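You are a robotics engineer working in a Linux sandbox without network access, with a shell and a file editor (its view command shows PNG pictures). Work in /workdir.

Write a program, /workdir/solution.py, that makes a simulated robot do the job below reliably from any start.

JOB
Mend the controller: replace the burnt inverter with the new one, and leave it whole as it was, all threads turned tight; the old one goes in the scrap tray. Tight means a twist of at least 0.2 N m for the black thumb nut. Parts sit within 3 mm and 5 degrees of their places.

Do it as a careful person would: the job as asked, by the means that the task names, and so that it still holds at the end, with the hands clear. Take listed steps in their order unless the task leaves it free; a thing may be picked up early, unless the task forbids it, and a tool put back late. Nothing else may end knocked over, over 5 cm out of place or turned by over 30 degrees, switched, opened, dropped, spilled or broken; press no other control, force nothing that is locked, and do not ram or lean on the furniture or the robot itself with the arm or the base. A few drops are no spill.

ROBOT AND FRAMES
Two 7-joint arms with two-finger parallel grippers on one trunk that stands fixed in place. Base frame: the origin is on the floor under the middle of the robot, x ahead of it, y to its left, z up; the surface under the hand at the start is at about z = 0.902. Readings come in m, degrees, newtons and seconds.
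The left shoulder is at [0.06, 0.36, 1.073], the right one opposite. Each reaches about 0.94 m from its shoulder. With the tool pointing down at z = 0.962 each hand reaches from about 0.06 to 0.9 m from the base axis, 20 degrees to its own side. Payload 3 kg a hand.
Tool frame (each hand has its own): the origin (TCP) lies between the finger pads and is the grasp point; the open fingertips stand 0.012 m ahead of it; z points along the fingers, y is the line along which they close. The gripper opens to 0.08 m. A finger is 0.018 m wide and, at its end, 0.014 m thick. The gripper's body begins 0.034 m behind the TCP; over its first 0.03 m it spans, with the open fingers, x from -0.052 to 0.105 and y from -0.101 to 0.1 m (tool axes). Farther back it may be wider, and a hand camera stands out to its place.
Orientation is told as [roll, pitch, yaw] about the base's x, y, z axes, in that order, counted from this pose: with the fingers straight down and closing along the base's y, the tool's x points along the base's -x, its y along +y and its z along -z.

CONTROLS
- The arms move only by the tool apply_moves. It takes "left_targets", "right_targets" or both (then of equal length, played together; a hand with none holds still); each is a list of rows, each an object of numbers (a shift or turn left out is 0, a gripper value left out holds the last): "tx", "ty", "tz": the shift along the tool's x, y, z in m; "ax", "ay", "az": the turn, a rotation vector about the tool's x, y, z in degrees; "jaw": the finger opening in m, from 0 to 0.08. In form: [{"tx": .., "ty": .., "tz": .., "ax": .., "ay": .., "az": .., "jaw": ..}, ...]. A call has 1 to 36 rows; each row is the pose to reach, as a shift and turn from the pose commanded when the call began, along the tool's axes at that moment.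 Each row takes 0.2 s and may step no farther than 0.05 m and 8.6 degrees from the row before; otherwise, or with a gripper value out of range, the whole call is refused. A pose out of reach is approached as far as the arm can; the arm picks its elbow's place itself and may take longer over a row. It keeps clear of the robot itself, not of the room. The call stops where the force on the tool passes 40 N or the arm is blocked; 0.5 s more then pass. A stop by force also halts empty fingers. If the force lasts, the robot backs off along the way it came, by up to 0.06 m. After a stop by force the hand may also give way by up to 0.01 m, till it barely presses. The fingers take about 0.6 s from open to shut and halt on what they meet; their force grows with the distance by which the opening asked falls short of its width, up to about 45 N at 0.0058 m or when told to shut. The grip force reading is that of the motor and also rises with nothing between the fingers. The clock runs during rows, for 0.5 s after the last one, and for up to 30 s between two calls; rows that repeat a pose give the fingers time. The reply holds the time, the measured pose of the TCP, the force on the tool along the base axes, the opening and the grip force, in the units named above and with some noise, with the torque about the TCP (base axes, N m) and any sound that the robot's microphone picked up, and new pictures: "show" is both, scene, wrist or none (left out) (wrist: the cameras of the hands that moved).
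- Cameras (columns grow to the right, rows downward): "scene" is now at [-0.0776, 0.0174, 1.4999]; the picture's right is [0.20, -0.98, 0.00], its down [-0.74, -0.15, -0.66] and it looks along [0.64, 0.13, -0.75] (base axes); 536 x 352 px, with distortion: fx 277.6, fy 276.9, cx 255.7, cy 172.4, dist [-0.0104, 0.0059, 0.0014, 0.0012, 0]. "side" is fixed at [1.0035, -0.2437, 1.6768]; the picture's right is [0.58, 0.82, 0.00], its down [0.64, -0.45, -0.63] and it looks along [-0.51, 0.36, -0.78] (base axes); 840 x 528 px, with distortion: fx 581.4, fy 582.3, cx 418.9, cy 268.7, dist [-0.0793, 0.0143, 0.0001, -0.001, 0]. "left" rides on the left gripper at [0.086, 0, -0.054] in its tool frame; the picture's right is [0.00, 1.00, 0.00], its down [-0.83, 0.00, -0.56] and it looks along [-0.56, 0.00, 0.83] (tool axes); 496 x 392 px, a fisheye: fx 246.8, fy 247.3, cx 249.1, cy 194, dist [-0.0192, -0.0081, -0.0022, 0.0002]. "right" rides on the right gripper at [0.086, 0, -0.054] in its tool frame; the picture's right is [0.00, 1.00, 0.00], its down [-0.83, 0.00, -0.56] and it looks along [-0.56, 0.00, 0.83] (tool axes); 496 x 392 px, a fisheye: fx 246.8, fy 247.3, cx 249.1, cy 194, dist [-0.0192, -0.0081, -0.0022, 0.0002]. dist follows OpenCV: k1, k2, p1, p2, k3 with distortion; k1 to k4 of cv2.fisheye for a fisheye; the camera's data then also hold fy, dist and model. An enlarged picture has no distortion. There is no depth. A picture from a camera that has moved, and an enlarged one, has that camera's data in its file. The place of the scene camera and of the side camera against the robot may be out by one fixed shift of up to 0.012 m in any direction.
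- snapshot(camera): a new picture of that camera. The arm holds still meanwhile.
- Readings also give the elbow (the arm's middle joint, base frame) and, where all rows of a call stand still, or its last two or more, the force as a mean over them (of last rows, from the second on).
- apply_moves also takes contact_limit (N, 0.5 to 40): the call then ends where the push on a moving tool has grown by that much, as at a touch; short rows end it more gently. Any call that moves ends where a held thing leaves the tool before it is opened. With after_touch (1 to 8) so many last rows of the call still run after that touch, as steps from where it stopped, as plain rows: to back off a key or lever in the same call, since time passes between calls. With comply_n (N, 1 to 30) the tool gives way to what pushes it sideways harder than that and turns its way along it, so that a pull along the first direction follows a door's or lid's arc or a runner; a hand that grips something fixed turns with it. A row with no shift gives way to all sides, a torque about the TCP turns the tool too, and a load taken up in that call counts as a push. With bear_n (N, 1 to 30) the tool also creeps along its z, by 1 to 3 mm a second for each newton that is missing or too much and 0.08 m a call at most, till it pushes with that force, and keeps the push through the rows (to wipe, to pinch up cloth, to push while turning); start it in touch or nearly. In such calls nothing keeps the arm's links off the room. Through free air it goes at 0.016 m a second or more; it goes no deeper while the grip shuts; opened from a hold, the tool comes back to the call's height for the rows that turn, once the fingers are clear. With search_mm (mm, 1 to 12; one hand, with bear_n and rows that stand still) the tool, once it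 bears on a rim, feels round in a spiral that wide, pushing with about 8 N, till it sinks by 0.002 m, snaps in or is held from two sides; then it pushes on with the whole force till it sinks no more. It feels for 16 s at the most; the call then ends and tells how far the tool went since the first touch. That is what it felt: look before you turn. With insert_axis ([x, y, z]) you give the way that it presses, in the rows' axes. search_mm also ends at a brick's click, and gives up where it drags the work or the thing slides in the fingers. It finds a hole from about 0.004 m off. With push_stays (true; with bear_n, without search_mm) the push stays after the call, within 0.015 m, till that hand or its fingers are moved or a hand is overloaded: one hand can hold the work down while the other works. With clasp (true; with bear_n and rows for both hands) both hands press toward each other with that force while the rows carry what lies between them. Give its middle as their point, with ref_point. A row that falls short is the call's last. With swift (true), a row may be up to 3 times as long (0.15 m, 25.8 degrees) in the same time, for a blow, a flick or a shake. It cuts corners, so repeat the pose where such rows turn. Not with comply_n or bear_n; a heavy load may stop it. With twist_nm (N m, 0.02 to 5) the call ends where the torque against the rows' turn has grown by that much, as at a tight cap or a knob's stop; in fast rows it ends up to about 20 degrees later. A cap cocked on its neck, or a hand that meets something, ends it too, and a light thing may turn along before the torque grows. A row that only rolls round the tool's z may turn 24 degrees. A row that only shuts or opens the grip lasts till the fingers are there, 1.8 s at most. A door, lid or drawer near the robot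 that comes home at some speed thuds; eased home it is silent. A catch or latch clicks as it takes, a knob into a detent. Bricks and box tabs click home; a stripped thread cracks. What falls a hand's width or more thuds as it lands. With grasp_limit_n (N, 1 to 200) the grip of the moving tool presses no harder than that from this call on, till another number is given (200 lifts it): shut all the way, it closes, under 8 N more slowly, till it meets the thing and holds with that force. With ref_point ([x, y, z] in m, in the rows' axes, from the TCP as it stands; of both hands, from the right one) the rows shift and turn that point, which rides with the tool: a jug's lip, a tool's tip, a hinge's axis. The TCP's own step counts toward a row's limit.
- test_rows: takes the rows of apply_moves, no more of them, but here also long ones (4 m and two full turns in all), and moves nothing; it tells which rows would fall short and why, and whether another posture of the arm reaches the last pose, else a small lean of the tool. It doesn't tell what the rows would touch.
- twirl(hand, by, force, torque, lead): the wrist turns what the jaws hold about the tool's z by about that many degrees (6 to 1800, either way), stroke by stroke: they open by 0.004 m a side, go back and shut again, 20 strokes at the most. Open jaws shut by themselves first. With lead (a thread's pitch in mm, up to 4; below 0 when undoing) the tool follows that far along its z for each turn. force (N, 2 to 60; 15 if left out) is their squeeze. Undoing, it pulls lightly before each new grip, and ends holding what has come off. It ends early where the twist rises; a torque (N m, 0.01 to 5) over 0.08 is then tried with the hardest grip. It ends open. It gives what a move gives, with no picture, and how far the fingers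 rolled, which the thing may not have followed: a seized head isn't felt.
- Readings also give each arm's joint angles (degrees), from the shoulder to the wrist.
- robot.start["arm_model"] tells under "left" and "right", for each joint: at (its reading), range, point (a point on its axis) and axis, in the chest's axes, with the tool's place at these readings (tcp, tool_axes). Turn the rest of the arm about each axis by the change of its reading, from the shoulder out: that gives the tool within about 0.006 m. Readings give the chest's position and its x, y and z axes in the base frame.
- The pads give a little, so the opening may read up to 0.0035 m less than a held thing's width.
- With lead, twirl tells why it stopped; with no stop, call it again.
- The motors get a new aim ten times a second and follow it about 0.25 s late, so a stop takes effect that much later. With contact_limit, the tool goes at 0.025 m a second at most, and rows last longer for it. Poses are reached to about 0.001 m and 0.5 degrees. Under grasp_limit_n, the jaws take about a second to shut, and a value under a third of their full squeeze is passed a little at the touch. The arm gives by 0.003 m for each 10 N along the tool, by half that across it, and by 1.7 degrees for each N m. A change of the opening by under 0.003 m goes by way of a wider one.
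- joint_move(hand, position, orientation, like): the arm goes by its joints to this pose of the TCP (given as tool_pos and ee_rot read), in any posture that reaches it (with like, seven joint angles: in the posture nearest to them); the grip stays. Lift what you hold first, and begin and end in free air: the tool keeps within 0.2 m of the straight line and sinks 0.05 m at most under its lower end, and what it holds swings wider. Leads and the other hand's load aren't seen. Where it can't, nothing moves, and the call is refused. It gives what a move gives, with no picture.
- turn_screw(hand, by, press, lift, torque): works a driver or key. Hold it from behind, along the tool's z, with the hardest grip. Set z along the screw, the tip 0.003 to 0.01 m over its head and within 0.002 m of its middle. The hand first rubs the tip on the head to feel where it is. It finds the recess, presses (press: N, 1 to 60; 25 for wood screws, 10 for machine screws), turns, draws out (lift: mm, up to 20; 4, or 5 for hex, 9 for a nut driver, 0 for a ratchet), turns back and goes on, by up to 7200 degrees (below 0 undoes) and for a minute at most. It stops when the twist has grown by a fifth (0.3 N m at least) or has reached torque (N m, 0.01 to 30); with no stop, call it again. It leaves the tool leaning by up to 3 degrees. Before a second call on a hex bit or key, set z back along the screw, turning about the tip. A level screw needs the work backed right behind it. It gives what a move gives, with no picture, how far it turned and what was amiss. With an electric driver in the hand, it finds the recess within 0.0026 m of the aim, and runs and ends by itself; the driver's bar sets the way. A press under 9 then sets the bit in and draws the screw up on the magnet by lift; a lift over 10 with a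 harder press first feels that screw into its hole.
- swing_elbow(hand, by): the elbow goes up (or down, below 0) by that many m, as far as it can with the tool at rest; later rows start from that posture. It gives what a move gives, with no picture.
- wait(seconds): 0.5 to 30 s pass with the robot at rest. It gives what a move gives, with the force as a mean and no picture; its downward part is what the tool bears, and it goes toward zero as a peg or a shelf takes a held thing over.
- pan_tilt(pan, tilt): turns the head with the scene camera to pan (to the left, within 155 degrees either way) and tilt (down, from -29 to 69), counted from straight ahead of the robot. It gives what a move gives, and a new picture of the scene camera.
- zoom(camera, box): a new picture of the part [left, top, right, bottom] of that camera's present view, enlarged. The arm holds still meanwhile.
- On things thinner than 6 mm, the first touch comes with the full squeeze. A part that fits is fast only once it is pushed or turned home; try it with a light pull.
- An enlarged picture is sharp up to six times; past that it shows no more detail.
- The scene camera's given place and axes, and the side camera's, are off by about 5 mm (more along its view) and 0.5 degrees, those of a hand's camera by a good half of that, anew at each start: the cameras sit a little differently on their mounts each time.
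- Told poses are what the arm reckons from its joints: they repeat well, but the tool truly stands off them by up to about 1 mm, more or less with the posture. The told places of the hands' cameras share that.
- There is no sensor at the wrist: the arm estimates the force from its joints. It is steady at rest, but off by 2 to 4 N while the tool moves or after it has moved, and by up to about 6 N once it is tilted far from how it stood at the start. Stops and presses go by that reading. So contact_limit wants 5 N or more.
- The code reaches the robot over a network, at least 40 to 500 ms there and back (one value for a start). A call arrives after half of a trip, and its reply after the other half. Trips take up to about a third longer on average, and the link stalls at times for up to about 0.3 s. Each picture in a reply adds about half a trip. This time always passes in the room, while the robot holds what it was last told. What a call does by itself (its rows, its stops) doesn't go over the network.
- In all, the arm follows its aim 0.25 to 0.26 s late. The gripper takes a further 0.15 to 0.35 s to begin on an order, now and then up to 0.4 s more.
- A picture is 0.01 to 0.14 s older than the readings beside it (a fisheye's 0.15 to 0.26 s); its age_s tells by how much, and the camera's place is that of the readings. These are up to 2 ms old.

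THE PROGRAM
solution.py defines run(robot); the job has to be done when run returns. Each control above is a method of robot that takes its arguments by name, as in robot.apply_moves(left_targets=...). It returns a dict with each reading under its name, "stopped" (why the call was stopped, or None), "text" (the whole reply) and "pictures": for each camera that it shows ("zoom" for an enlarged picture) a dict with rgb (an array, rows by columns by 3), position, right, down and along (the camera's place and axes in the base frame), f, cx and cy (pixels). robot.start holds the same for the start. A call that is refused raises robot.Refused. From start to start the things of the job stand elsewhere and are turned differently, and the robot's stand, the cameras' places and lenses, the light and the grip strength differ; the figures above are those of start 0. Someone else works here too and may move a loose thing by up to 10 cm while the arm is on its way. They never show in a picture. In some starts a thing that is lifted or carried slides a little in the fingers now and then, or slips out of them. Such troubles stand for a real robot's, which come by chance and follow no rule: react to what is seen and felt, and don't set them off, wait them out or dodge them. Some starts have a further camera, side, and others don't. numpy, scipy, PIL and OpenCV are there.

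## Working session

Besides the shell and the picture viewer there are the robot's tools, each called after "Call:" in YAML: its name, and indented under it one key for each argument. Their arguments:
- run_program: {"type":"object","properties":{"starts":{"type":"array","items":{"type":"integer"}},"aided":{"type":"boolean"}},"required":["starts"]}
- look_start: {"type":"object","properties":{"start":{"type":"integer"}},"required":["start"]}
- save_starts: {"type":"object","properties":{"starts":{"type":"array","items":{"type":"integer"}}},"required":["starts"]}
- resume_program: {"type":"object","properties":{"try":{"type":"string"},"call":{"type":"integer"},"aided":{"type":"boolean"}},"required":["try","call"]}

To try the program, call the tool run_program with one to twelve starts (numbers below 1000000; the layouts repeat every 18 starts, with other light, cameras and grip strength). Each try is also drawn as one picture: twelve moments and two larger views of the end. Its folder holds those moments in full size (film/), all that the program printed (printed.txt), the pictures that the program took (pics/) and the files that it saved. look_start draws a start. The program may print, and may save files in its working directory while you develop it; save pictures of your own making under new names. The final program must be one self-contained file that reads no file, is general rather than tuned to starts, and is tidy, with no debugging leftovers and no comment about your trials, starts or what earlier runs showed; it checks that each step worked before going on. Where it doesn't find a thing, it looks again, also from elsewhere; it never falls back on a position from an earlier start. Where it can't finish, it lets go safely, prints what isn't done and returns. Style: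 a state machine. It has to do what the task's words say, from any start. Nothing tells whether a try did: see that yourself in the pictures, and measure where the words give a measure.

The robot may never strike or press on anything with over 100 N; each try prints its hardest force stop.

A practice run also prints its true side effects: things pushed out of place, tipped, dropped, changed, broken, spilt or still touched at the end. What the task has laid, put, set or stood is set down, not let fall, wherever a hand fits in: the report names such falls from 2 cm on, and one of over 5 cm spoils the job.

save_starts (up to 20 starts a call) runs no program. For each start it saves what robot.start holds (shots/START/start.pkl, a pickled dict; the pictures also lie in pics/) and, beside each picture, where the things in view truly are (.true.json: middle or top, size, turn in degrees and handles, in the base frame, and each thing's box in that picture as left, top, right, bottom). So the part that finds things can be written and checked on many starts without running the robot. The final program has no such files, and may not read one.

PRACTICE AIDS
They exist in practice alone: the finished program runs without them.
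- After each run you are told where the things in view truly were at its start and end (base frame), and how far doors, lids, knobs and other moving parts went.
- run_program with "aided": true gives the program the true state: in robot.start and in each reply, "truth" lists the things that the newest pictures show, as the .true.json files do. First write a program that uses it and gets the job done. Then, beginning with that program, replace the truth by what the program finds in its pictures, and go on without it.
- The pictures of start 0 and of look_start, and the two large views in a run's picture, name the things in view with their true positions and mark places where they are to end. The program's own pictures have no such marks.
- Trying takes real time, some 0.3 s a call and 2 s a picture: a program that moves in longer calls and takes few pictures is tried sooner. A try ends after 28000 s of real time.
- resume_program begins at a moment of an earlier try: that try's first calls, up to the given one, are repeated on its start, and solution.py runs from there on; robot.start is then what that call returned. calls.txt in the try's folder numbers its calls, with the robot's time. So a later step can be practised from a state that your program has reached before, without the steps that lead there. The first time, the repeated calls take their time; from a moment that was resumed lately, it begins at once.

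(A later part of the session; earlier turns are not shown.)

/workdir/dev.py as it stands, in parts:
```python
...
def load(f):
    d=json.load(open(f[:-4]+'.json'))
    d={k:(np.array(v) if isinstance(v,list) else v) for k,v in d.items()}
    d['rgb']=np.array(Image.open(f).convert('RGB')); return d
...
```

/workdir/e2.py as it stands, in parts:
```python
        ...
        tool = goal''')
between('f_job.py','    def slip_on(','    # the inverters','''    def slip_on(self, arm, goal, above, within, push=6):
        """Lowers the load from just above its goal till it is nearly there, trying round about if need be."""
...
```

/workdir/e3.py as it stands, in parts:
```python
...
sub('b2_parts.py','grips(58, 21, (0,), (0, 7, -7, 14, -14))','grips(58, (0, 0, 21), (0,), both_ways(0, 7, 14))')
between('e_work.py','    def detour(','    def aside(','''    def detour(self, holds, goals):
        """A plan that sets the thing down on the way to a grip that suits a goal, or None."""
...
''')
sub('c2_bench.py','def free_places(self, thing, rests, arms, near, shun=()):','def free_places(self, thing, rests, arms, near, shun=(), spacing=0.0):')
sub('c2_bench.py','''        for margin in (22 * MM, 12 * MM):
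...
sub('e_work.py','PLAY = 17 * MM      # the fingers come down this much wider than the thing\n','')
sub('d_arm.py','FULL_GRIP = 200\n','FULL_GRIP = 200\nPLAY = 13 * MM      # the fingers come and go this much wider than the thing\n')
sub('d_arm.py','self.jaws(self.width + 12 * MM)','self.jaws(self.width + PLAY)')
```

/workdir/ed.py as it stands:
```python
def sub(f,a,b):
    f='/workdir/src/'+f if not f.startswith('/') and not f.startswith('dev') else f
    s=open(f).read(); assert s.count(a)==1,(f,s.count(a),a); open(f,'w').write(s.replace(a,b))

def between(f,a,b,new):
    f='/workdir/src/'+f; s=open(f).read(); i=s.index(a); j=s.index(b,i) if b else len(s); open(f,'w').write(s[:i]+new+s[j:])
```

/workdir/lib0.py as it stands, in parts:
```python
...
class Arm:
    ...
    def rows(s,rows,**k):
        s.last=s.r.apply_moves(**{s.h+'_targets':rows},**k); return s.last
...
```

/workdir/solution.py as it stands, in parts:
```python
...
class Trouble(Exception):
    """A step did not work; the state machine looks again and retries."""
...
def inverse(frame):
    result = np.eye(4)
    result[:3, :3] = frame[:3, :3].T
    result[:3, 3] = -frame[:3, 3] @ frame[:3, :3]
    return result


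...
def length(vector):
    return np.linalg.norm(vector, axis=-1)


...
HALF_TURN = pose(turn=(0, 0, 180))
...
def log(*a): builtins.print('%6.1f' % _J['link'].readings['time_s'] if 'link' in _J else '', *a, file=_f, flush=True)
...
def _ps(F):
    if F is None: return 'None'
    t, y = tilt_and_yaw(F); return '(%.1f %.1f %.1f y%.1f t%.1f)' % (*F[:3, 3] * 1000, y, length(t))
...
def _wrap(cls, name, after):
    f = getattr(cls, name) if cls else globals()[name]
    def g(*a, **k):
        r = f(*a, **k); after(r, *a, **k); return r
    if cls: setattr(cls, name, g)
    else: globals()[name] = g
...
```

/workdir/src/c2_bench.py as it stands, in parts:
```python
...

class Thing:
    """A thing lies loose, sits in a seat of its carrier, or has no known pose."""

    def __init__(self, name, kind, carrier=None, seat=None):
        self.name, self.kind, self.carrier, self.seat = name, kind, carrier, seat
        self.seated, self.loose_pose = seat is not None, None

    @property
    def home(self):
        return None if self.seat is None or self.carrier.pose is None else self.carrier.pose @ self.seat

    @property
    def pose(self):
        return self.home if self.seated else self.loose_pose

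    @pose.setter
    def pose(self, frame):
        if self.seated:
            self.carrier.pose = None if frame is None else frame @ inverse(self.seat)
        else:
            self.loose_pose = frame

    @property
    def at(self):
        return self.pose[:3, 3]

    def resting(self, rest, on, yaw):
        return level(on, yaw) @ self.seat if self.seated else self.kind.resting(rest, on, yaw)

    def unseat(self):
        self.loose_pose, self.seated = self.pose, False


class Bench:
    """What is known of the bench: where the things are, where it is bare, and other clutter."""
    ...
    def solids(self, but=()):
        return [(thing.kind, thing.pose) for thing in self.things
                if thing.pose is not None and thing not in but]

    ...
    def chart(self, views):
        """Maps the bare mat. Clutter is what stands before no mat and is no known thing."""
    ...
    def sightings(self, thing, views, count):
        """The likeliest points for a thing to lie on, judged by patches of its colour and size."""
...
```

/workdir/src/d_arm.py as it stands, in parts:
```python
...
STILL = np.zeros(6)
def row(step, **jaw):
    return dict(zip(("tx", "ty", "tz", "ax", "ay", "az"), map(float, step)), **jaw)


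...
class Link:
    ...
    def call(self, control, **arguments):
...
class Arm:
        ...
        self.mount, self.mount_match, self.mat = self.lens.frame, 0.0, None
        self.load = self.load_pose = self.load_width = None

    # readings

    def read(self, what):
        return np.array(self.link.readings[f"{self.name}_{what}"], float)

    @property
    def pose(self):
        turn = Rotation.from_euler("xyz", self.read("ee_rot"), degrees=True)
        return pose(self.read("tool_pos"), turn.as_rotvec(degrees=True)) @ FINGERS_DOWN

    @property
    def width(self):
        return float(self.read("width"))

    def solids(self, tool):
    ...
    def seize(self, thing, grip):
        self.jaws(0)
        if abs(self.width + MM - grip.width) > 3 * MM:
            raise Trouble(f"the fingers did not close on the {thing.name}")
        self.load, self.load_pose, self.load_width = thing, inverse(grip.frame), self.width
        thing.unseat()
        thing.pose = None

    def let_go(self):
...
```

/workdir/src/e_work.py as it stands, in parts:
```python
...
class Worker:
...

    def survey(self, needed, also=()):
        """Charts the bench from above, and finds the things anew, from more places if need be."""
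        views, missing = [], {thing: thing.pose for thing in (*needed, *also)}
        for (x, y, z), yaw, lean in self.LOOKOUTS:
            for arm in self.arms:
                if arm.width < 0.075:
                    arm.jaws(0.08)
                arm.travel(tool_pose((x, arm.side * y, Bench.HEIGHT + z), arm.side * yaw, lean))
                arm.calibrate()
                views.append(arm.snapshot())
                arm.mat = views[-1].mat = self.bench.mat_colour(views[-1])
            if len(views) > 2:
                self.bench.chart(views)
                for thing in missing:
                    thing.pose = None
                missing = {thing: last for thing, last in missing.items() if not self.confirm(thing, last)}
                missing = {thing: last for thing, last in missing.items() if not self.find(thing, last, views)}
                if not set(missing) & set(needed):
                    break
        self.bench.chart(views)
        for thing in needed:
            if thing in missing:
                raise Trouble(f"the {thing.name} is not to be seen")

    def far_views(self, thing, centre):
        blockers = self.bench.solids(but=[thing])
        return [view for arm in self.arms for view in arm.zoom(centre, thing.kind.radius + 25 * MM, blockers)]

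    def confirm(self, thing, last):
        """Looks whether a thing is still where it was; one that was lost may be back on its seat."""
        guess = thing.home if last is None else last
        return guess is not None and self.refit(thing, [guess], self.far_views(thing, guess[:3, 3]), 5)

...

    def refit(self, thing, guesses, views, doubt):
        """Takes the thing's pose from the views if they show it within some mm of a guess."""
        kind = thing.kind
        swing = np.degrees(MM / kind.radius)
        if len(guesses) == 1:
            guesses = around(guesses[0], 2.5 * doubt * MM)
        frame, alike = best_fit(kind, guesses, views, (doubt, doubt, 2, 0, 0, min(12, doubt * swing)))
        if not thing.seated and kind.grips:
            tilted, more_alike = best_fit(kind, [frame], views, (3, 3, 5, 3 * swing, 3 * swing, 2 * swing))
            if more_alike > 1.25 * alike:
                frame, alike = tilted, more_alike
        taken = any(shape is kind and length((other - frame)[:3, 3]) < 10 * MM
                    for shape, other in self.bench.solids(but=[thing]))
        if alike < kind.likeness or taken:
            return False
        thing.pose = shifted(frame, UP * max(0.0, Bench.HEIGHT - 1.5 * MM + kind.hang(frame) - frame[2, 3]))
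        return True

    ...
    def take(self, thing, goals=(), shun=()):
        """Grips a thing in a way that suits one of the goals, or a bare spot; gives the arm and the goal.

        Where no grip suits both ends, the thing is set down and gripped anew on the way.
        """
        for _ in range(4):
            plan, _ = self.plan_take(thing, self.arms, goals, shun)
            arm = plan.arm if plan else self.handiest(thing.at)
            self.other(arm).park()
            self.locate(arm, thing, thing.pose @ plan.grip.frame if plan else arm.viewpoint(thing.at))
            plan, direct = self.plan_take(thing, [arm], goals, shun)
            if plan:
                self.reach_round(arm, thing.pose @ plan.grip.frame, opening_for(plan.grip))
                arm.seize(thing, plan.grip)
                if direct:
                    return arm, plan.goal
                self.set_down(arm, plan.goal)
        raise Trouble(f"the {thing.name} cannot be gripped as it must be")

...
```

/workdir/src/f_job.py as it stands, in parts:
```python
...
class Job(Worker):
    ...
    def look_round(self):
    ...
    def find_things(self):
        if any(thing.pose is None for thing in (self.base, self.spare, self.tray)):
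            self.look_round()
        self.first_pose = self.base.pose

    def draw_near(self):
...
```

```bash
cd /workdir && cat > e4.py <<'E'
from ed import *
between('c2_bench.py','class Thing:','    @property\n    def at(self)','''class Thing:
    """A thing lies loose or sits in a seat of its carrier. While held or lost, it has no known pose."""

    def __init__(self, name, kind, carrier=None, seat=None):
        self.name, self.kind, self.carrier, self.seat = name, kind, carrier, seat
        self.seated, self.loose_pose, self.last_poses = seat is not None, None, []

    @property
    def known(self):
        return self.carrier.known if self.seated else self.loose_pose is not None

    @property
    def home(self):
        return self.carrier.pose @ self.seat

    @property
    def pose(self):
        if not self.known:
            raise Trouble(f"the {self.name} is not to be seen")
        return self.home if self.seated else self.loose_pose

    @pose.setter
    def pose(self, frame):
        if self.seated:
            self.carrier.pose = frame @ inverse(self.seat)
        else:
            self.loose_pose = frame

    def forget(self):
        if self.known:
            self.last_poses = [self.pose]
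            (self.carrier if self.seated else self).loose_pose = None

''')
sub('c2_bench.py','''        return [(thing.kind, thing.pose) for thing in self.things
                if thing.pose is not None and thing not in but]''','''        return [(thing.kind, thing.pose) for thing in self.things if thing.known and thing not in but]''')
sub('d_arm.py','''        thing.pose = None
''','''        thing.forget()
''')
between('e_work.py','    def survey(','        for (x, y, z), yaw','''    def survey(self, needed, also=()):
        """Charts the bench from above, and finds the things anew, from more places if need be."""
        views, missing = [], [*needed, *also]
''')
between('e_work.py','                for thing in missing:\n                    thing.pose = None','    def far_views(','''                for thing in missing:
                    thing.forget()
                missing = [thing for thing in missing if not self.confirm(thing)]
                missing = [thing for thing in missing if not self.find(thing, views)]
                if not set(missing) & set(needed):
                    break
        self.bench.chart(views)

''')
between('e_work.py','    def confirm(','    def refit(','''    def confirm(self, thing):
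        """Looks whether a thing is where it was last known, or back on its seat."""
        may_be_home = thing.seat is not None and thing.carrier.known
        return any(self.refit(thing, [guess], self.far_views(thing, guess[:3, 3]), 5)
                   for guess in thing.last_poses + ([thing.home] if may_be_home else []))

    def find(self, thing, views):
        """Looks for a thing all over the bench. Its ends look alike, so the lesser turn is assumed."""
        for spot in self.bench.sightings(thing, views, 6):
            guesses = [thing.resting(rest, spot, yaw) for rest in thing.kind.rests for yaw in range(0, 180, 20)]
            if self.refit(thing, guesses, self.far_views(thing, guesses[0][:3, 3]), 8):
                for last in thing.last_poses:
                    thing.pose = min(thing.pose, thing.pose @ HALF_TURN, key=functools.partial(angle_between, last))
                return True
        return False

''')
sub('e_work.py','''        taken = any(shape is kind and length(''','''        taken = any(shape.radius == kind.radius and length(''')
sub('e_work.py','for _ in range(4):\n            plan, _ = self.plan_take','for _ in range(6):\n            plan, _ = self.plan_take')
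sub('f_job.py','''        if any(thing.pose is None for thing in (self.base, self.spare, self.tray)):
            self.look_round()
        self.first_pose = self.base.pose
''','''        if not self.base.known:
            self.look_round()
        self.first_pose, *_ = [thing.pose for thing in (self.base, self.spare, self.tray)]
''')
E
python e4.py && cat > inj.py <<'E'
def prepare(job):
    rng = np.random.default_rng(int(job.arms[0].lens.rgb.sum()) % 100000); done = set(); S = {}
    def sz(r, a, thing, grip):
        key = (id(thing), job.spare.seated); S.clear()
        if key not in done and rng.random() < .5: S.update(arm=a, n=int(rng.integers(16 if thing is job.burnt else 4, 55)))
        done.add(key)
    _wrap(Arm, 'seize', sz)
    play = Arm.play
    def pl(a, rows, **k):
        if S.get('arm') is a and a.load:
            if S['n'] < len(rows):
                n = S['n']; S.clear()
                if n: play(a, rows[:n], **k)
                log('## INJECT', a.load.name, _ps(a.pose @ a.load_pose))
                a.link.call('apply_moves', **{a.name + '_targets': [row(STILL, jaw=min(.08, a.width + .012))] * 3})
                return play(a, [row(STILL, jaw=0.0)])
            S['n'] -= len(rows)
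        return play(a, rows, **k)
    Arm.play = pl
E
./build.sh inj.py; python -m pyflakes solution.py 2>&1 | head
```

```text
1702 solution.py
python3.13: No module named pyflakes
```

Call:
run_program:
  starts: [18,19,20,22,23,24,25,27,30,31,34,35]
  aided: true

```text
start 18: the program ran to its end; ended at 1172 s after 673 calls; force stops 3, the hardest at 40 N; side effects: none; picture: runs/022_start18/film.png
truly, at the start (base frame, m): motor controller base middle [0.6, 0.05, 0.95], turned -98.0 degrees; inverter middle [0.696, 0.091, 0.923], turned -119.0 degrees; blue controller cover middle [0.6, 0.05, 0.953], turned -98.0 degrees; black thumb nut middle [0.608, 0.11, 0.987], turned -98.0 degrees; black thumb nut middle [0.592, -0.009, 0.987], turned -98.0 degrees; scrap top [0.707, -0.143, 0.906], turned 160.0 degrees; spares holder middle [0.7, 0.19, 0.909], turned -90.0 degrees; scrap tray middle [0.707, -0.143, 0.919], turned 160.0 degrees; safety goggles middle [0.898, 0.15, 0.939], turned -70.0 degrees
truly, at the end (base frame, m): motor controller base middle [0.601, 0.05, 0.95], turned -97.0 degrees; inverter middle [0.599, 0.031, 0.949], turned -98.0 degrees; blue controller cover middle [0.601, 0.05, 0.953], turned -97.0 degrees; black thumb nut middle [0.609, 0.11, 0.987], turned 58.0 degrees; black thumb nut middle [0.594, -0.009, 0.987], turned 137.0 degrees; burnt inverter middle [0.707, -0.142, 0.927], turned -90.0 degrees; scrap top [0.707, -0.143, 0.906], turned 160.0 degrees; parts scale tare button middle [0.612, -0.505, 0.921], slid to -0.0 (shut 0.0, open 0.002); parts scale middle [0.698, -0.45, 0.911], turned -90.0 degrees; spares holder middle [0.7, 0.19, 0.909], turned -90.0 degrees; scrap tray middle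 [0.707, -0.143, 0.919], turned 160.0 degrees
truly, parts that move: parts scale tare button slides from 0 (shut) to 2 (open) mm: -0 at the start, -0 to -0 on the way, -0 at the end; left rework bench drawer slides from 0 (shut) to 415 (open) mm: 0 at the start, 0 to 0 on the way, 0 at the end
take the nuts off: the thumb nut is not where it was
take the nuts off: the thumb nut slipped out of the fingers
plug the new inverter in: the new inverter slipped out of the fingers
do the nuts up tight: the thumb nut slipped out of the fingers
do the nuts up tight: stopped in row 1 (right hand): the force on the tool passed its limit at 40 N (the readings are from after the stop); the commanded pose is now the measured one
do the nuts up tight: the right hand met something on its way down
do the nuts up tight: stopped in row 1 (right hand): the force on the tool passed its limit at 40 N (the readings are from after the stop); the commanded pose is now the measured one
do the nuts up tight: stopped in row 1 (right hand): the force on the tool passed its limit at 40 N (the readings are from after the stop); the commanded pose is now the measured one
Not done: do the nuts up tight; put the controller back

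start 19: the program ran to its end; ended at 487 s after 287 calls; force stops 0; side effects: none; picture: runs/022_start19/film.png
truly, at the start (base frame, m): motor controller base middle [0.672, 0.001, 0.95], turned -125.0 degrees; inverter middle [0.74, 0.14, 0.923], turned -100.0 degrees; blue controller cover middle [0.672, 0.001, 0.953], turned -125.0 degrees; black thumb nut middle [0.706, 0.05, 0.987], turned -125.0 degrees; black thumb nut middle [0.638, -0.048, 0.987], turned -125.0 degrees; scrap top [0.71, -0.215, 0.906], turned -90.0 degrees; spares holder middle [0.7, 0.19, 0.909], turned -90.0 degrees; scrap tray middle [0.71, -0.215, 0.919], turned -90.0 degrees; parts scale tare button middle [0.612, -0.505, 0.921], slid to -0.0 (shut 0.0, open 0.002); parts scale middle [0.698, -0.45, 0.911], turned -90.0 degrees
truly, at the end (base frame, m): motor controller base middle [0.672, 0.001, 0.95], turned -124.0 degrees; inverter middle [0.74, 0.14, 0.923], turned -100.0 degrees; blue controller cover middle [0.672, 0.001, 0.953], turned -124.0 degrees; black thumb nut middle [0.635, 0.047, 0.909], turned -107.0 degrees; black thumb nut middle [0.59, -0.194, 0.909], turned -27.0 degrees; scrap top [0.71, -0.215, 0.906], turned -90.0 degrees; parts scale tare button middle [0.612, -0.505, 0.921], slid to -0.0 (shut 0.0, open 0.002); parts scale middle [0.698, -0.45, 0.911], turned -90.0 degrees; scrap tray middle [0.71, -0.215, 0.919], turned -90.0 degrees; spares holder middle [0.7, 0.19, 0.909], turned -90.0 degrees
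truly, parts that move: parts scale tare button slides from 0 (shut) to 2 (open) mm: -0 at the start, -0 to -0 on the way, -0 at the end; left rework bench drawer slides from 0 (shut) to 415 (open) mm: 0 at the start, 0 to 0 on the way, 0 at the end
take the nuts off: the thumb nut slipped out of the fingers
take the nuts off: the thumb nut is not where it was
take the nuts off: the thumb nut cannot be gripped as it must be
take the nuts off: the thumb nut cannot be gripped as it must be
take the nuts off: the thumb nut cannot be gripped as it must be
Not done: take the nuts off; take the cover off; pull the burnt inverter; put the burnt inverter in the scrap tray; plug the new inverter in; put the cover on; do the nuts up tight; put the controller back

start 20: the program ran to its end; ended at 2009 s after 931 calls; force stops 0; side effects: none; picture: runs/022_start20/film.png
truly, at the start (base frame, m): motor controller base middle [0.643, 0.003, 0.95], turned -79.0 degrees; inverter middle [0.822, -0.002, 0.923], turned -25.0 degrees; blue controller cover middle [0.643, 0.003, 0.953], turned -79.0 degrees; black thumb nut middle [0.631, 0.062, 0.987], turned -79.0 degrees; black thumb nut middle [0.654, -0.056, 0.987], turned -79.0 degrees; scrap top [0.71, -0.215, 0.906], turned -90.0 degrees; scrap tray middle [0.71, -0.215, 0.919], turned -90.0 degrees; parts scale tare button middle [0.612, -0.505, 0.921], slid to -0.0 (shut 0.0, open 0.002); parts scale middle [0.698, -0.45, 0.911], turned -90.0 degrees; spares holder middle [0.7, 0.19, 0.909], turned -90.0 degrees
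truly, at the end (base frame, m): motor controller base middle [0.594, 0.129, 0.956], turned -98.0 degrees; inverter middle [0.591, 0.109, 0.954], turned -98.0 degrees; inverter middle [0.822, -0.002, 0.923], turned -25.0 degrees; blue controller cover middle [0.611, -0.02, 0.929], turned 180.0 degrees; black thumb nut middle [0.593, 0.208, 0.909], turned 107.0 degrees; black thumb nut middle [0.643, -0.177, 0.909], turned 67.0 degrees; burnt inverter middle [0.711, -0.219, 0.914], turned -91.0 degrees; scrap top [0.71, -0.215, 0.906], turned -90.0 degrees; parts scale tare button middle [0.612, -0.505, 0.921], slid to -0.0 (shut 0.0, open 0.002); parts scale middle [0.698, -0.45, 0.911], turned -90.0 degrees; scrap tray middle [0.71, -0.215, 0.919], turned -90.0 degrees; spares holder middle [0.7, 0.19, 0.909], turned -90.0 degrees
truly, parts that move: parts scale tare button slides from 0 (shut) to 2 (open) mm: -0 at the start, -0 to -0 on the way, -0 at the end; left rework bench drawer slides from 0 (shut) to 415 (open) mm: 0 at the start, 0 to 0 on the way, 0 at the end
take the nuts off: the thumb nut is not where it was
take the nuts off: the thumb nut slipped out of the fingers
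put the burnt inverter in the scrap tray: the burnt inverter slipped out of the fingers
plug the new inverter in: the fingers did not close on the new inverter
plug the new inverter in: the controller is not where it was
put the cover on: the right hand met something on its way down
put the cover on: the cover does not go into its place
put the cover on: the cover does not go into its place
put the cover on: the cover does not go into its place
put the cover on: the left hand met something on its way down
Not done: put the cover on; do the nuts up tight; put the controller back

start 22: the program ran to its end; ended at 1210 s after 638 calls; force stops 0; side effects: mc burnt was dropped, not set down; picture: runs/022_start22/film.png
truly, at the start (base frame, m): motor controller base middle [0.719, -0.012, 0.95], turned -94.0 degrees; inverter middle [0.593, 0.173, 0.923], turned -21.0 degrees; blue controller cover middle [0.719, -0.012, 0.953], turned -94.0 degrees; black thumb nut middle [0.723, 0.048, 0.987], turned -94.0 degrees; black thumb nut middle [0.715, -0.071, 0.987], turned -94.0 degrees; scrap top [0.71, -0.215, 0.906], turned -90.0 degrees; spares holder middle [0.7, 0.19, 0.909], turned -90.0 degrees; scrap tray middle [0.71, -0.215, 0.919], turned -90.0 degrees; parts scale middle [0.698, -0.45, 0.911], turned -90.0 degrees; parts scale tare button middle [0.612, -0.505, 0.921], slid to -0.0 (shut 0.0, open 0.002); safety goggles middle [0.898, 0.15, 0.939], turned -70.0 degrees
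truly, at the end (base frame, m): motor controller base middle [0.719, -0.012, 0.95], turned -95.0 degrees; inverter middle [0.721, 0.008, 0.949], turned -95.0 degrees; inverter middle [0.718, -0.032, 0.949], turned -95.0 degrees; blue controller cover middle [0.719, -0.012, 0.953], turned -95.0 degrees; black thumb nut middle [0.724, 0.048, 0.987], turned 45.0 degrees; black thumb nut middle [0.714, -0.072, 0.987], turned 52.0 degrees; burnt inverter middle [0.71, -0.195, 0.927], turned -91.0 degrees; scrap top [0.71, -0.215, 0.906], turned -90.0 degrees; parts scale tare button middle [0.612, -0.505, 0.921], slid to -0.0 (shut 0.0, open 0.002); parts scale middle [0.698, -0.45, 0.911], turned -90.0 degrees; scrap tray middle [0.71, -0.215, 0.919], turned -90.0 degrees; spares holder middle [0.7, 0.19, 0.909], turned -90.0 degrees
truly, parts that move: parts scale tare button slides from 0 (shut) to 2 (open) mm: -0 at the start, -0 to -0 on the way, -0 at the end; left rework bench drawer slides from 0 (shut) to 415 (open) mm: 0 at the start, 0 to 0 on the way, 0 at the end
take the nuts off: the thumb nut slipped out of the fingers
take the nuts off: the thumb nut is not where it was
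take the cover off: the cover slipped out of the fingers
put the burnt inverter in the scrap tray: the burnt inverter slipped out of the fingers
The controller is mended.

start 23: the program ran to its end; ended at 1030 s after 499 calls; force stops 0; side effects: mc burnt was dropped, not set down; picture: runs/022_start23/film.png
truly, at the start (base frame, m): motor controller base middle [0.631, 0.109, 0.95], turned -37.0 degrees; inverter middle [0.731, 0.315, 0.923], turned 115.0 degrees; blue controller cover middle [0.631, 0.109, 0.953], turned -37.0 degrees; black thumb nut middle [0.583, 0.146, 0.987], turned -37.0 degrees; black thumb nut middle [0.678, 0.073, 0.987], turned -37.0 degrees; scrap top [0.653, -0.068, 0.906], turned 8.0 degrees; scrap tray middle [0.653, -0.068, 0.919], turned 8.0 degrees; spares holder middle [0.7, 0.24, 0.909], turned -90.0 degrees
truly, at the end (base frame, m): motor controller base middle [0.63, 0.109, 0.95], turned -38.0 degrees; inverter middle [0.646, 0.096, 0.949], turned -38.0 degrees; blue controller cover middle [0.631, 0.109, 0.953], turned -38.0 degrees; black thumb nut middle [0.617, 0.086, 0.987], turned 141.0 degrees; black thumb nut middle [0.786, 0.19, 0.909], turned 69.0 degrees; burnt inverter middle [0.688, -0.044, 0.914], turned -113.0 degrees; scrap top [0.653, -0.069, 0.906], turned 8.0 degrees; parts scale tare button middle [0.612, -0.455, 0.921], slid to -0.0 (shut 0.0, open 0.002); parts scale middle [0.698, -0.4, 0.911], turned -90.0 degrees; spares holder middle [0.7, 0.24, 0.909], turned -90.0 degrees
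truly, parts that move: parts scale tare button slides from 0 (shut) to 2 (open) mm: -0 at the start, -0 to -0 on the way, -0 at the end; left rework bench drawer slides from 0 (shut) to 415 (open) mm: 0 at the start, 0 to 0 on the way, 0 at the end
take the nuts off: the thumb nut is not where it was
take the nuts off: the thumb nut slipped out of the fingers
take the cover off: the cover slipped out of the fingers
put the burnt inverter in the scrap tray: the burnt inverter slipped out of the fingers
do the nuts up tight: the thumb nut slipped out of the fingers
do the nuts up tight: the thumb nut is not where it was
do the nuts up tight: the thumb nut is not where it was
do the nuts up tight: the thumb nut is not where it was
do the nuts up tight: the thumb nut is not where it was
Not done: do the nuts up tight; put the controller back

start 24: the program ran to its end; ended at 954 s after 488 calls; force stops 0; side effects: mc burnt was dropped, not set down; picture: runs/022_start24/film.png
truly, at the start (base frame, m): motor controller base middle [0.692, 0.047, 0.95], turned -92.0 degrees; inverter middle [0.781, -0.02, 0.923], turned -23.0 degrees; blue controller cover middle [0.692, 0.047, 0.953], turned -92.0 degrees; black thumb nut middle [0.694, 0.107, 0.987], turned -92.0 degrees; black thumb nut middle [0.689, -0.013, 0.987], turned -92.0 degrees; scrap top [0.71, -0.165, 0.906], turned -90.0 degrees; scrap tray middle [0.71, -0.165, 0.919], turned -90.0 degrees; parts scale middle [0.698, -0.4, 0.911], turned -90.0 degrees; parts scale tare button middle [0.612, -0.455, 0.921], slid to -0.0 (shut 0.0, open 0.002); spares holder middle [0.7, 0.24, 0.909], turned -90.0 degrees
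truly, at the end (base frame, m): motor controller base middle [0.692, 0.046, 0.95], turned -92.0 degrees; inverter middle [0.693, 0.066, 0.949], turned -92.0 degrees; inverter middle [0.781, -0.02, 0.923], turned -23.0 degrees; blue controller cover middle [0.59, 0.291, 0.929], turned -90.0 degrees; black thumb nut middle [0.615, 0.087, 0.909], turned -84.0 degrees; black thumb nut middle [0.588, -0.086, 0.909], turned -163.0 degrees; burnt inverter middle [0.715, -0.066, 0.91], turned -139.0 degrees; scrap top [0.71, -0.165, 0.906], turned -90.0 degrees; parts scale tare button middle [0.612, -0.455, 0.921], slid to -0.0 (shut 0.0, open 0.002); parts scale middle [0.698, -0.4, 0.911], turned -90.0 degrees; spares holder middle [0.7, 0.24, 0.909], turned -90.0 degrees; scrap tray middle [0.71, -0.165, 0.919], turned -90.0 degrees
truly, parts that move: parts scale tare button slides from 0 (shut) to 2 (open) mm: -0 at the start, -0 to -0 on the way, -0 at the end; left rework bench drawer slides from 0 (shut) to 415 (open) mm: 0 at the start, 0 to 0 on the way, 0 at the end
take the nuts off: the thumb nut slipped out of the fingers
take the nuts off: the thumb nut is not where it was
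take the cover off: the cover slipped out of the fingers
put the burnt inverter in the scrap tray: the burnt inverter slipped out of the fingers
put the burnt inverter in the scrap tray: the burnt inverter cannot be gripped as it must be
put the burnt inverter in the scrap tray: the burnt inverter cannot be gripped as it must be
put the burnt inverter in the scrap tray: the burnt inverter cannot be gripped as it must be
put the burnt inverter in the scrap tray: the burnt inverter cannot be gripped as it must be
Not done: put the burnt inverter in the scrap tray; plug the new inverter in; put the cover on; do the nuts up tight; put the controller back

start 25: the program ran to its end; ended at 777 s after 436 calls; force stops 0; side effects: none; picture: runs/022_start25/film.png
truly, at the start (base frame, m): motor controller base middle [0.756, 0.007, 0.95], turned -93.0 degrees; inverter middle [0.811, 0.153, 0.923], turned -34.0 degrees; blue controller cover middle [0.756, 0.007, 0.953], turned -93.0 degrees; black thumb nut middle [0.759, 0.067, 0.987], turned -93.0 degrees; black thumb nut middle [0.753, -0.053, 0.987], turned -93.0 degrees; scrap top [0.8, -0.193, 0.906], turned 8.0 degrees; spares holder middle [0.75, 0.14, 0.909], turned -90.0 degrees; scrap tray middle [0.8, -0.193, 0.919], turned 8.0 degrees
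truly, at the end (base frame, m): motor controller base middle [0.756, 0.005, 0.95], turned -93.0 degrees; inverter middle [0.756, -0.014, 0.949], turned -93.0 degrees; blue controller cover middle [0.756, 0.005, 0.953], turned -93.0 degrees; black thumb nut middle [0.65, 0.105, 0.909], turned 148.0 degrees; black thumb nut middle [0.661, -0.167, 0.909], turned 28.0 degrees; burnt inverter middle [0.787, -0.216, 0.914], turned -59.0 degrees; scrap top [0.799, -0.193, 0.906], turned 8.0 degrees; parts scale tare button middle [0.662, -0.555, 0.921], slid to -0.0 (shut 0.0, open 0.002); parts scale middle [0.748, -0.5, 0.911], turned -90.0 degrees
truly, parts that move: left rework bench drawer slides from 0 (shut) to 415 (open) mm: 0 at the start, 0 to 0 on the way, 0 at the end; parts scale tare button slides from 0 (shut) to 2 (open) mm: -0 at the start, -0 to -0 on the way, -0 at the end
take the nuts off: the thumb nut is not where it was
take the nuts off: the thumb nut slipped out of the fingers
put the burnt inverter in the scrap tray: the burnt inverter slipped out of the fingers
do the nuts up tight: the thumb nut is not where it was
do the nuts up tight: the thumb nut is not where it was
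do the nuts up tight: the thumb nut is not where it was
do the nuts up tight: the thumb nut is not where it was
do the nuts up tight: the thumb nut is not where it was
Not done: do the nuts up tight; put the controller back

start 27: the program ran to its end; ended at 976 s after 444 calls; force stops 0; side effects: none; picture: runs/022_start27/film.png
truly, at the start (base frame, m): motor controller base middle [0.741, -0.114, 0.95], turned -91.0 degrees; inverter middle [0.659, -0.048, 0.923], turned -19.0 degrees; blue controller cover middle [0.741, -0.114, 0.953], turned -91.0 degrees; black thumb nut middle [0.742, -0.054, 0.987], turned -91.0 degrees; black thumb nut middle [0.74, -0.174, 0.987], turned -91.0 degrees; scrap top [0.76, -0.315, 0.906], turned -90.0 degrees; spares holder middle [0.75, 0.09, 0.909], turned -90.0 degrees; scrap tray middle [0.76, -0.315, 0.919], turned -90.0 degrees; safety goggles middle [0.948, 0.05, 0.939], turned -70.0 degrees; parts scale tare button middle [0.662, -0.605, 0.921], slid to -0.0 (shut 0.0, open 0.002); parts scale middle [0.748, -0.55, 0.911], turned -90.0 degrees
truly, at the end (base frame, m): motor controller base middle [0.741, -0.114, 0.95], turned -91.0 degrees; inverter middle [0.741, -0.094, 0.949], turned -91.0 degrees; inverter middle [0.739, -0.121, 0.953], turned -93.0 degrees; blue controller cover middle [0.64, 0.129, 0.929], turned -90.0 degrees; black thumb nut middle [0.643, -0.146, 0.909], turned -177.0 degrees; black thumb nut middle [0.645, -0.171, 0.909], turned 162.0 degrees; burnt inverter middle [0.754, -0.311, 0.914], turned 95.0 degrees; scrap top [0.761, -0.314, 0.906], turned -91.0 degrees; scrap tray middle [0.761, -0.314, 0.919], turned -91.0 degrees; parts scale tare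 button middle [0.662, -0.605, 0.921], slid to -0.0 (shut 0.0, open 0.002)
truly, parts that move: parts scale tare button slides from 0 (shut) to 2 (open) mm: -0 at the start, -0 to -0 on the way, -0 at the end; left rework bench drawer slides from 0 (shut) to 415 (open) mm: 0 at the start, 0 to 0 on the way, 0 at the end
take the nuts off: the thumb nut is not where it was
take the nuts off: the thumb nut slipped out of the fingers
take the cover off: the cover slipped out of the fingers
put the burnt inverter in the scrap tray: the burnt inverter slipped out of the fingers
plug the new inverter in: the new inverter slipped out of the fingers
plug the new inverter in: the new inverter is not where it was
plug the new inverter in: the new inverter is not where it was
plug the new inverter in: the new inverter is not where it was
plug the new inverter in: the new inverter is not where it was
Not done: plug the new inverter in; put the cover on; do the nuts up tight; put the controller back

start 30: the program ran to its end; ended at 788 s after 424 calls; force stops 0; side effects: none; picture: runs/022_start30/film.png
truly, at the start (base frame, m): motor controller base middle [0.664, 0.041, 0.95], turned -91.0 degrees; inverter middle [0.83, -0.005, 0.923], turned -65.0 degrees; blue controller cover middle [0.664, 0.041, 0.953], turned -91.0 degrees; black thumb nut middle [0.665, 0.101, 0.987], turned -91.0 degrees; black thumb nut middle [0.663, -0.019, 0.987], turned -91.0 degrees; scrap top [0.715, -0.134, 0.906], turned 0.0 degrees; parts scale middle [0.698, -0.45, 0.911], turned -90.0 degrees; parts scale tare button middle [0.612, -0.505, 0.921], slid to -0.0 (shut 0.0, open 0.002); scrap tray middle [0.715, -0.134, 0.919], turned 0.0 degrees; spares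 holder middle [0.7, 0.19, 0.909], turned -90.0 degrees; safety goggles middle [0.898, 0.15, 0.939], turned -70.0 degrees
truly, at the end (base frame, m): motor controller base middle [0.664, 0.04, 0.95], turned -91.0 degrees; inverter middle [0.665, 0.06, 0.949], turned -91.0 degrees; inverter middle [0.83, -0.005, 0.923], turned -65.0 degrees; blue controller cover middle [0.621, -0.241, 0.929], turned -30.0 degrees; black thumb nut middle [0.579, 0.22, 0.909], turned 116.0 degrees; black thumb nut middle [0.59, -0.146, 0.909], turned -7.0 degrees; burnt inverter middle [0.716, -0.134, 0.927], turned -90.0 degrees; scrap top [0.715, -0.134, 0.906], turned 0.0 degrees; parts scale tare button middle [0.612, -0.505, 0.921], slid to -0.0 (shut 0.0, open 0.002); parts scale middle [0.698, -0.45, 0.911], turned -90.0 degrees; spares holder middle [0.7, 0.19, 0.909], turned -90.0 degrees; scrap tray middle [0.715, -0.134, 0.919], turned 0.0 degrees
truly, parts that move: parts scale tare button slides from 0 (shut) to 2 (open) mm: -0 at the start, -0 to -0 on the way, -0 at the end; left rework bench drawer slides from 0 (shut) to 415 (open) mm: 0 at the start, 0 to 0 on the way, 0 at the end
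take the nuts off: the thumb nut slipped out of the fingers
take the nuts off: the thumb nut is not where it was
take the cover off: the cover slipped out of the fingers
plug the new inverter in: the new inverter is not where it was
plug the new inverter in: the new inverter is not where it was
plug the new inverter in: the new inverter is not where it was
plug the new inverter in: the new inverter is not where it was
plug the new inverter in: the new inverter is not where it was
Not done: plug the new inverter in; put the cover on; do the nuts up tight; put the controller back

start 31: the program ran to its end; ended at 583 s after 297 calls; force stops 0; side effects: mc nut0 on the floor; picture: runs/022_start31/film.png
truly, at the start (base frame, m): motor controller base middle [0.737, 0.063, 0.95], turned -56.0 degrees; inverter middle [0.801, 0.325, 0.923], turned -18.0 degrees; blue controller cover middle [0.737, 0.063, 0.953], turned -56.0 degrees; black thumb nut middle [0.703, 0.113, 0.987], turned -56.0 degrees; black thumb nut middle [0.77, 0.014, 0.987], turned -56.0 degrees; scrap top [0.81, -0.165, 0.906], turned -90.0 degrees; spares holder middle [0.8, 0.24, 0.909], turned -90.0 degrees
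truly, at the end (base frame, m): motor controller base middle [0.708, 0.065, 0.95], turned -56.0 degrees; inverter middle [0.801, 0.325, 0.923], turned -18.0 degrees; blue controller cover middle [0.708, 0.065, 0.953], turned -56.0 degrees; black thumb nut middle [-0.121, 1.27, 0.007], turned 158.0 degrees; black thumb nut middle [0.78, 0.145, 0.909], turned -152.0 degrees; scrap top [0.81, -0.165, 0.906], turned -90.0 degrees; parts scale tare button middle [0.712, -0.455, 0.921], slid to -0.0 (shut 0.0, open 0.002); parts scale middle [0.798, -0.4, 0.911], turned -90.0 degrees
truly, parts that move: parts scale tare button slides from 0 (shut) to 2 (open) mm: -0 at the start, -0 to -0 on the way, -0 at the end; left rework bench drawer slides from 0 (shut) to 415 (open) mm: 0 at the start, 0 to 0 on the way, 0 at the end
take the nuts off: the thumb nut slipped out of the fingers
take the nuts off: the thumb nut is not where it was
take the nuts off: the thumb nut cannot be gripped as it must be
take the nuts off: the thumb nut is not where it was
take the nuts off: the thumb nut cannot be gripped as it must be
Not done: take the nuts off; take the cover off; pull the burnt inverter; put the burnt inverter in the scrap tray; plug the new inverter in; put the cover on; do the nuts up tight; put the controller back

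start 34: the program ran to its end; ended at 1072 s after 499 calls; force stops 0; side effects: none; picture: runs/022_start34/film.png
truly, at the start (base frame, m): motor controller base middle [0.651, 0.136, 0.95], turned -109.0 degrees; inverter middle [0.841, 0.101, 0.923], turned 118.0 degrees; blue controller cover middle [0.651, 0.136, 0.953], turned -109.0 degrees; black thumb nut middle [0.67, 0.192, 0.987], turned -109.0 degrees; black thumb nut middle [0.631, 0.079, 0.987], turned -109.0 degrees; scrap top [0.71, -0.115, 0.906], turned -90.0 degrees; spares holder middle [0.7, 0.29, 0.909], turned -90.0 degrees; scrap tray middle [0.71, -0.115, 0.919], turned -90.0 degrees; parts scale middle [0.698, -0.35, 0.911], turned -90.0 degrees; parts scale tare button middle [0.612, -0.405, 0.921], slid to -0.0 (shut 0.0, open 0.002); safety goggles middle [0.898, 0.25, 0.939], turned -70.0 degrees
truly, at the end (base frame, m): motor controller base middle [0.651, 0.138, 0.95], turned -109.0 degrees; inverter middle [0.657, 0.157, 0.949], turned -109.0 degrees; inverter middle [0.74, 0.08, 0.921], turned -30.0 degrees; blue controller cover middle [0.59, -0.139, 0.929], turned -90.0 degrees; black thumb nut middle [0.587, 0.275, 0.909], turned 92.0 degrees; black thumb nut middle [0.573, 0.196, 0.909], turned 178.0 degrees; burnt inverter middle [0.71, -0.095, 0.927], turned -119.0 degrees; scrap top [0.71, -0.115, 0.906], turned -90.0 degrees; parts scale tare button middle [0.612, -0.405, 0.921], slid to -0.0 (shut 0.0, open 0.002); parts scale middle [0.698, -0.35, 0.911], turned -90.0 degrees; spares holder middle [0.7, 0.29, 0.909], turned -90.0 degrees
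truly, parts that move: parts scale tare button slides from 0 (shut) to 2 (open) mm: -0 at the start, -0 to -0 on the way, -0 at the end; left rework bench drawer slides from 0 (shut) to 415 (open) mm: 0 at the start, 0 to 0 on the way, 0 at the end
take the nuts off: the thumb nut is not where it was
take the nuts off: the thumb nut is not where it was
put the burnt inverter in the scrap tray: the burnt inverter slipped out of the fingers
plug the new inverter in: the new inverter slipped out of the fingers
plug the new inverter in: the left hand met something on its way down
plug the new inverter in: the left hand met something on its way down
plug the new inverter in: the left hand met something on its way down
plug the new inverter in: the left hand met something on its way down
Not done: plug the new inverter in; put the cover on; do the nuts up tight; put the controller back

start 35: the program ran to its end; ended at 534 s after 285 calls; force stops 0; side effects: none; picture: runs/022_start35/film.png
truly, at the start (base frame, m): motor controller base middle [0.652, 0.008, 0.95], turned -49.0 degrees; inverter middle [0.632, 0.197, 0.91], turned -46.0 degrees; blue controller cover middle [0.652, 0.008, 0.953], turned -49.0 degrees; black thumb nut middle [0.612, 0.053, 0.987], turned -49.0 degrees; black thumb nut middle [0.691, -0.037, 0.987], turned -49.0 degrees; scrap top [0.71, -0.215, 0.906], turned -90.0 degrees; scrap tray middle [0.71, -0.215, 0.919], turned -90.0 degrees; spares holder middle [0.7, 0.19, 0.909], turned -90.0 degrees; parts scale middle [0.698, -0.45, 0.911], turned -90.0 degrees; parts scale tare button middle [0.612, -0.505, 0.921], slid to -0.0 (shut 0.0, open 0.002); left rework bench drawer middle [0.696, -0.071,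 0.778], slid to 0.0 (shut 0.0, open 0.415); safety goggles middle [0.898, 0.15, 0.939], turned -70.0 degrees; pliers middle [0.942, -0.105, 0.91], turned -60.0 degrees
truly, at the end (base frame, m): motor controller base middle [0.652, 0.008, 0.95], turned -49.0 degrees; inverter middle [0.632, 0.197, 0.91], turned -46.0 degrees; blue controller cover middle [0.652, 0.009, 0.953], turned -49.0 degrees; black thumb nut middle [0.623, -0.045, 0.909], turned -103.0 degrees; black thumb nut middle [0.598, -0.036, 0.909], turned 135.0 degrees; scrap top [0.71, -0.215, 0.906], turned -90.0 degrees; parts scale tare button middle [0.612, -0.505, 0.921], slid to -0.0 (shut 0.0, open 0.002); parts scale middle [0.698, -0.45, 0.911], turned -90.0 degrees; scrap tray middle [0.71, -0.215, 0.919], turned -90.0 degrees; spares holder middle [0.7, 0.19, 0.909], turned -90.0 degrees
truly, parts that move: parts scale tare button slides from 0 (shut) to 2 (open) mm: -0 at the start, -0 to -0 on the way, -0 at the end; left rework bench drawer slides from 0 (shut) to 415 (open) mm: 0 at the start, 0 to 0 on the way, 0 at the end
take the nuts off: the thumb nut slipped out of the fingers
take the nuts off: the thumb nut slipped out of the fingers
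take the nuts off: the thumb nut cannot be gripped as it must be
take the nuts off: the thumb nut cannot be gripped as it must be
take the nuts off: the thumb nut cannot be gripped as it must be
Not done: take the nuts off; take the cover off; pull the burnt inverter; put the burnt inverter in the scrap tray; plug the new inverter in; put the cover on; do the nuts up tight; put the controller back
```

```bash
cd /workdir
for s in 18 19 20 22 23 24 25 27 30 31 34 35; do echo == $s; grep -B2 -E "INJECT|not where" runs/022_start$s/log.txt | grep -E "INJECT|fit#" | grep -v -E "n6 v1|n1 v" | sed -E 's/ +/ /g' | cut -c1-125 | head -9; done
```

```text
== 18
 164.5 fit#11 NUT n7 v2 (589.5 252.1 906.2 y9.5 t89.7) like 0.12 err [ 5.51 -4.89 -2.8 ] yaw 89.0 tilt 0
 324.4 ## INJECT thumb nut (588.9 -218.5 998.0 y117.3 t89.9)
 544.6 ## INJECT new inverter (597.2 29.0 980.4 y82.4 t0.0)
 961.1 ## INJECT thumb nut (593.7 -9.4 1015.8 y23.1 t0.4)
== 19
 142.2 ## INJECT thumb nut (633.9 87.1 1026.0 y79.1 t82.2)
 309.2 fit#27 NUT n7 v2 (594.8 -189.7 910.7 y97.1 t89.9) like 0.10 err [4.77 4.32 1.68] yaw -27.0 tilt 0
== 20
 189.2 ## INJECT thumb nut (589.8 200.3 912.4 y29.9 t90.0)
 201.8 fit#15 NUT n7 v2 (590.5 192.6 910.9 y7.9 t90.0) like 0.15 err [ 5.47 -5.43 1.86] yaw 115.0 tilt 0
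 384.2 ## INJECT thumb nut (627.3 -107.7 1026.6 y156.1 t66.7)
 473.6 ## INJECT cover (849.6 -250.0 935.8 y60.0 t0.2)
 584.1 ## INJECT burnt inverter (710.9 -193.4 1010.0 y90.0 t0.4)
 790.9 fit#119 BASE n7 v2 (648.2 -8.3 901.1 y100.4 t0.0) like 0.01 err [ -3.75 30.7 -100.9 ] yaw -79.0 tilt 13
== 22
 156.3 ## INJECT thumb nut (694.8 51.4 1026.4 y2.3 t52.8)
 341.8 fit#29 NUT n7 v2 (604.5 -117.0 909.9 y145.2 t89.9) like 0.10 err [-0.46 5.99 0.94] yaw 83.0 tilt 0
 447.0 ## INJECT cover (718.2 -12.2 1018.6 y86.0 t0.4)
 625.2 ## INJECT burnt inverter (711.5 -195.2 1034.4 y89.8 t0.4)
 717.1 ## INJECT new inverter (717.4 -32.5 960.8 y86.0 t0.2)
== 23
 180.1 fit#11 NUT n7 v2 (590.5 276.1 906.8 y7.0 t90.0) like 0.11 err [ 4.52 9.08 -2.16] yaw 143.0 tilt 0
 359.8 ## INJECT thumb nut (769.2 149.3 956.3 y-118.4 t97.4)
 428.8 ## INJECT cover (629.6 109.4 1007.1 y142.9 t0.3)
 617.5 fit#64 TRAY n7 v2 (652.6 -67.2 917.8 y8.2 t0.0) like 0.68 err [-0.39 0.83 -1.2 ] yaw 8.0 tilt 0
 620.0 ## INJECT burnt inverter (652.3 -66.6 1033.5 y120.2 t0.1)
 846.3 ## INJECT thumb nut (617.3 86.2 1051.7 y81.7 t0.1)
 896.4 fit#111 NUT n7 v0 (991.0 -108.5 913.7 y89.7 t35.0) like 0.00 err [ 205.02 -298.52 4.68] yaw 69.0 tilt 180
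 938.2 fit#120 NUT n7 v0 (977.2 -103.5 916.0 y92.2 t35.0) like 0.00 err [ 191.2 -293.49 6.96] yaw 69.0 tilt 180
 980.3 fit#129 NUT n7 v0 (972.6 -96.6 916.9 y93.4 t35.0) like 0.00 err [ 186.57 -286.57 7.85] yaw 69.0 tilt 180
== 24
 161.4 ## INJECT thumb nut (604.7 135.3 1026.1 y84.3 t85.8)
 358.4 fit#27 NUT n7 v2 (596.7 -86.3 908.6 y-51.3 t89.9) like 0.11 err [ 8.67 -0.26 -0.37] yaw -163.0 tilt 0
 419.2 ## INJECT cover (691.4 44.8 1006.1 y87.9 t0.2)
 598.4 ## INJECT burnt inverter (708.0 -99.1 1056.4 y90.0 t0.0)
== 25
 155.4 fit#11 NUT n7 v2 (652.2 113.3 906.8 y120.4 t89.6) like 0.08 err [ 2.16 8.3 -2.23] yaw 148.0 tilt 0
 304.2 ## INJECT thumb nut (639.5 -99.5 1022.4 y153.7 t92.8)
 371.2 ## INJECT cover (609.7 -0.0 929.1 y90.0 t0.2)
 459.5 ## INJECT burnt inverter (780.3 -195.6 970.6 y59.9 t0.5)
 621.8 fit#81 NUT n7 v2 (655.0 111.7 914.2 y72.8 t77.7) like 0.08 err [4.95 6.67 5.2 ] yaw 148.0 tilt 0
 658.9 fit#90 NUT n7 v2 (659.5 102.2 914.7 y92.7 t77.7) like 0.08 err [ 9.53 -2.77 5.67] yaw 148.0 tilt 0
 695.5 fit#99 NUT n7 v2 (658.4 111.0 925.1 y91.0 t77.7) like 0.10 err [ 8.39 6.03 16.08] yaw 148.0 tilt 0
 732.1 fit#108 NUT n7 v2 (658.1 110.3 923.7 y86.7 t77.7) like 0.09 err [ 8.08 5.29 14.65] yaw 148.0 tilt 0
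 769.0 fit#117 NUT n7 v2 (658.8 110.9 925.8 y90.0 t77.7) like 0.10 err [ 8.82 5.91 16.76] yaw 148.0 tilt 0
== 27
 191.6 fit#11 NUT n7 v2 (645.5 -143.6 911.0 y-130.4 t90.0) like 0.12 err [3.53 2.38 1.96] yaw -178.0 tilt 0
 374.6 ## INJECT thumb nut (642.5 -209.7 1026.0 y-81.6 t89.2)
 453.9 ## INJECT cover (639.5 129.8 1004.2 y90.0 t0.5)
 600.8 ## INJECT burnt inverter (760.6 -293.3 1020.6 y90.3 t0.3)
 709.7 ## INJECT new inverter (740.6 -131.8 975.9 y88.9 t0.2)
 775.4 fit#100 MODULE n7 v2 (740.7 -128.9 947.5 y87.9 t82.4) like 0.08 err [ 1.68 -7.91 -5.52] yaw -93.0 tilt 37
 840.4 fit#113 MODULE n7 v2 (739.9 -125.3 942.7 y89.9 t82.4) like 0.24 err [ 0.85 -4.26 -10.28] yaw -93.0 tilt 37
 904.3 fit#126 MODULE n7 v2 (739.7 -125.2 942.3 y89.6 t82.4) like 0.24 err [ 0.72 -4.2 -10.65] yaw -93.0 tilt 37
 967.6 fit#139 MODULE n7 v2 (739.8 -120.8 940.8 y91.8 t82.4) like 0.24 err [ 0.83 0.24 -12.18] yaw -93.0 tilt 37
== 30
 137.4 ## INJECT thumb nut (590.8 220.3 955.9 y28.6 t89.4)
 305.1 fit#28 NUT n7 v2 (596.1 -137.7 906.6 y102.6 t90.0) like 0.09 err [ 6.1 8.35 -2.39] yaw -7.0 tilt 0
 350.5 ## INJECT cover (664.5 41.8 995.1 y88.6 t0.1)
 549.2 fit#69 MODULE n7 v2 (829.2 5.3 913.2 y19.1 t99.3) like 0.04 err [-0.77 10.27 -9.82] yaw -65.0 tilt 0
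 606.8 fit#82 MODULE n7 v2 (839.1 -9.9 912.4 y20.7 t99.3) like 0.04 err [ 9.08 -4.87 -10.64] yaw -65.0 tilt 0
 668.5 fit#101 MODULE n7 v2 (834.5 -3.3 914.4 y11.6 t107.0) like 0.02 err [ 4.51 1.69 -8.61] yaw -65.0 tilt 0
 724.0 fit#114 MODULE n7 v2 (831.4 4.4 914.4 y24.8 t107.0) like 0.03 err [ 1.38 9.41 -8.56] yaw -65.0 tilt 0
 778.8 fit#127 MODULE n7 v2 (832.4 5.8 914.5 y15.2 t107.0) like 0.02 err [ 2.36 10.84 -8.52] yaw -65.0 tilt 0
== 31
 191.4 ## INJECT thumb nut (690.2 250.7 1023.2 y56.9 t90.3)
 383.1 fit#38 NUT n7 v2 (772.7 146.6 911.6 y112.9 t90.2) like 0.14 err [-7.29 1.64 2.62] yaw -152.0 tilt 0
 507.6 fit#76 NUT n7 v2 (703.2 132.8 914.2 y-129.4 t89.2) like 0.00 err [-76.77 -12.15 5.24] yaw -152.0 tilt 0
== 34
 161.3 fit#11 NUT n7 v2 (580.7 283.8 907.3 y64.4 t89.7) like 0.10 err [-6.32 8.83 -1.75] yaw 92.0 tilt 0
 330.8 fit#30 NUT n7 v2 (576.6 203.5 909.2 y124.1 t89.9) like 0.11 err [3.62 7.51 0.25] yaw 178.0 tilt 0
 473.7 ## INJECT burnt inverter (644.8 118.1 976.0 y71.1 t0.1)
 601.1 ## INJECT new inverter (590.1 10.8 1033.9 y-60.3 t0.3)
== 35
 157.4 ## INJECT thumb nut (589.4 -70.2 964.9 y-118.1 t89.7)
 320.3 ## INJECT thumb nut (666.0 -53.6 1026.8 y119.7 t53.4)
```

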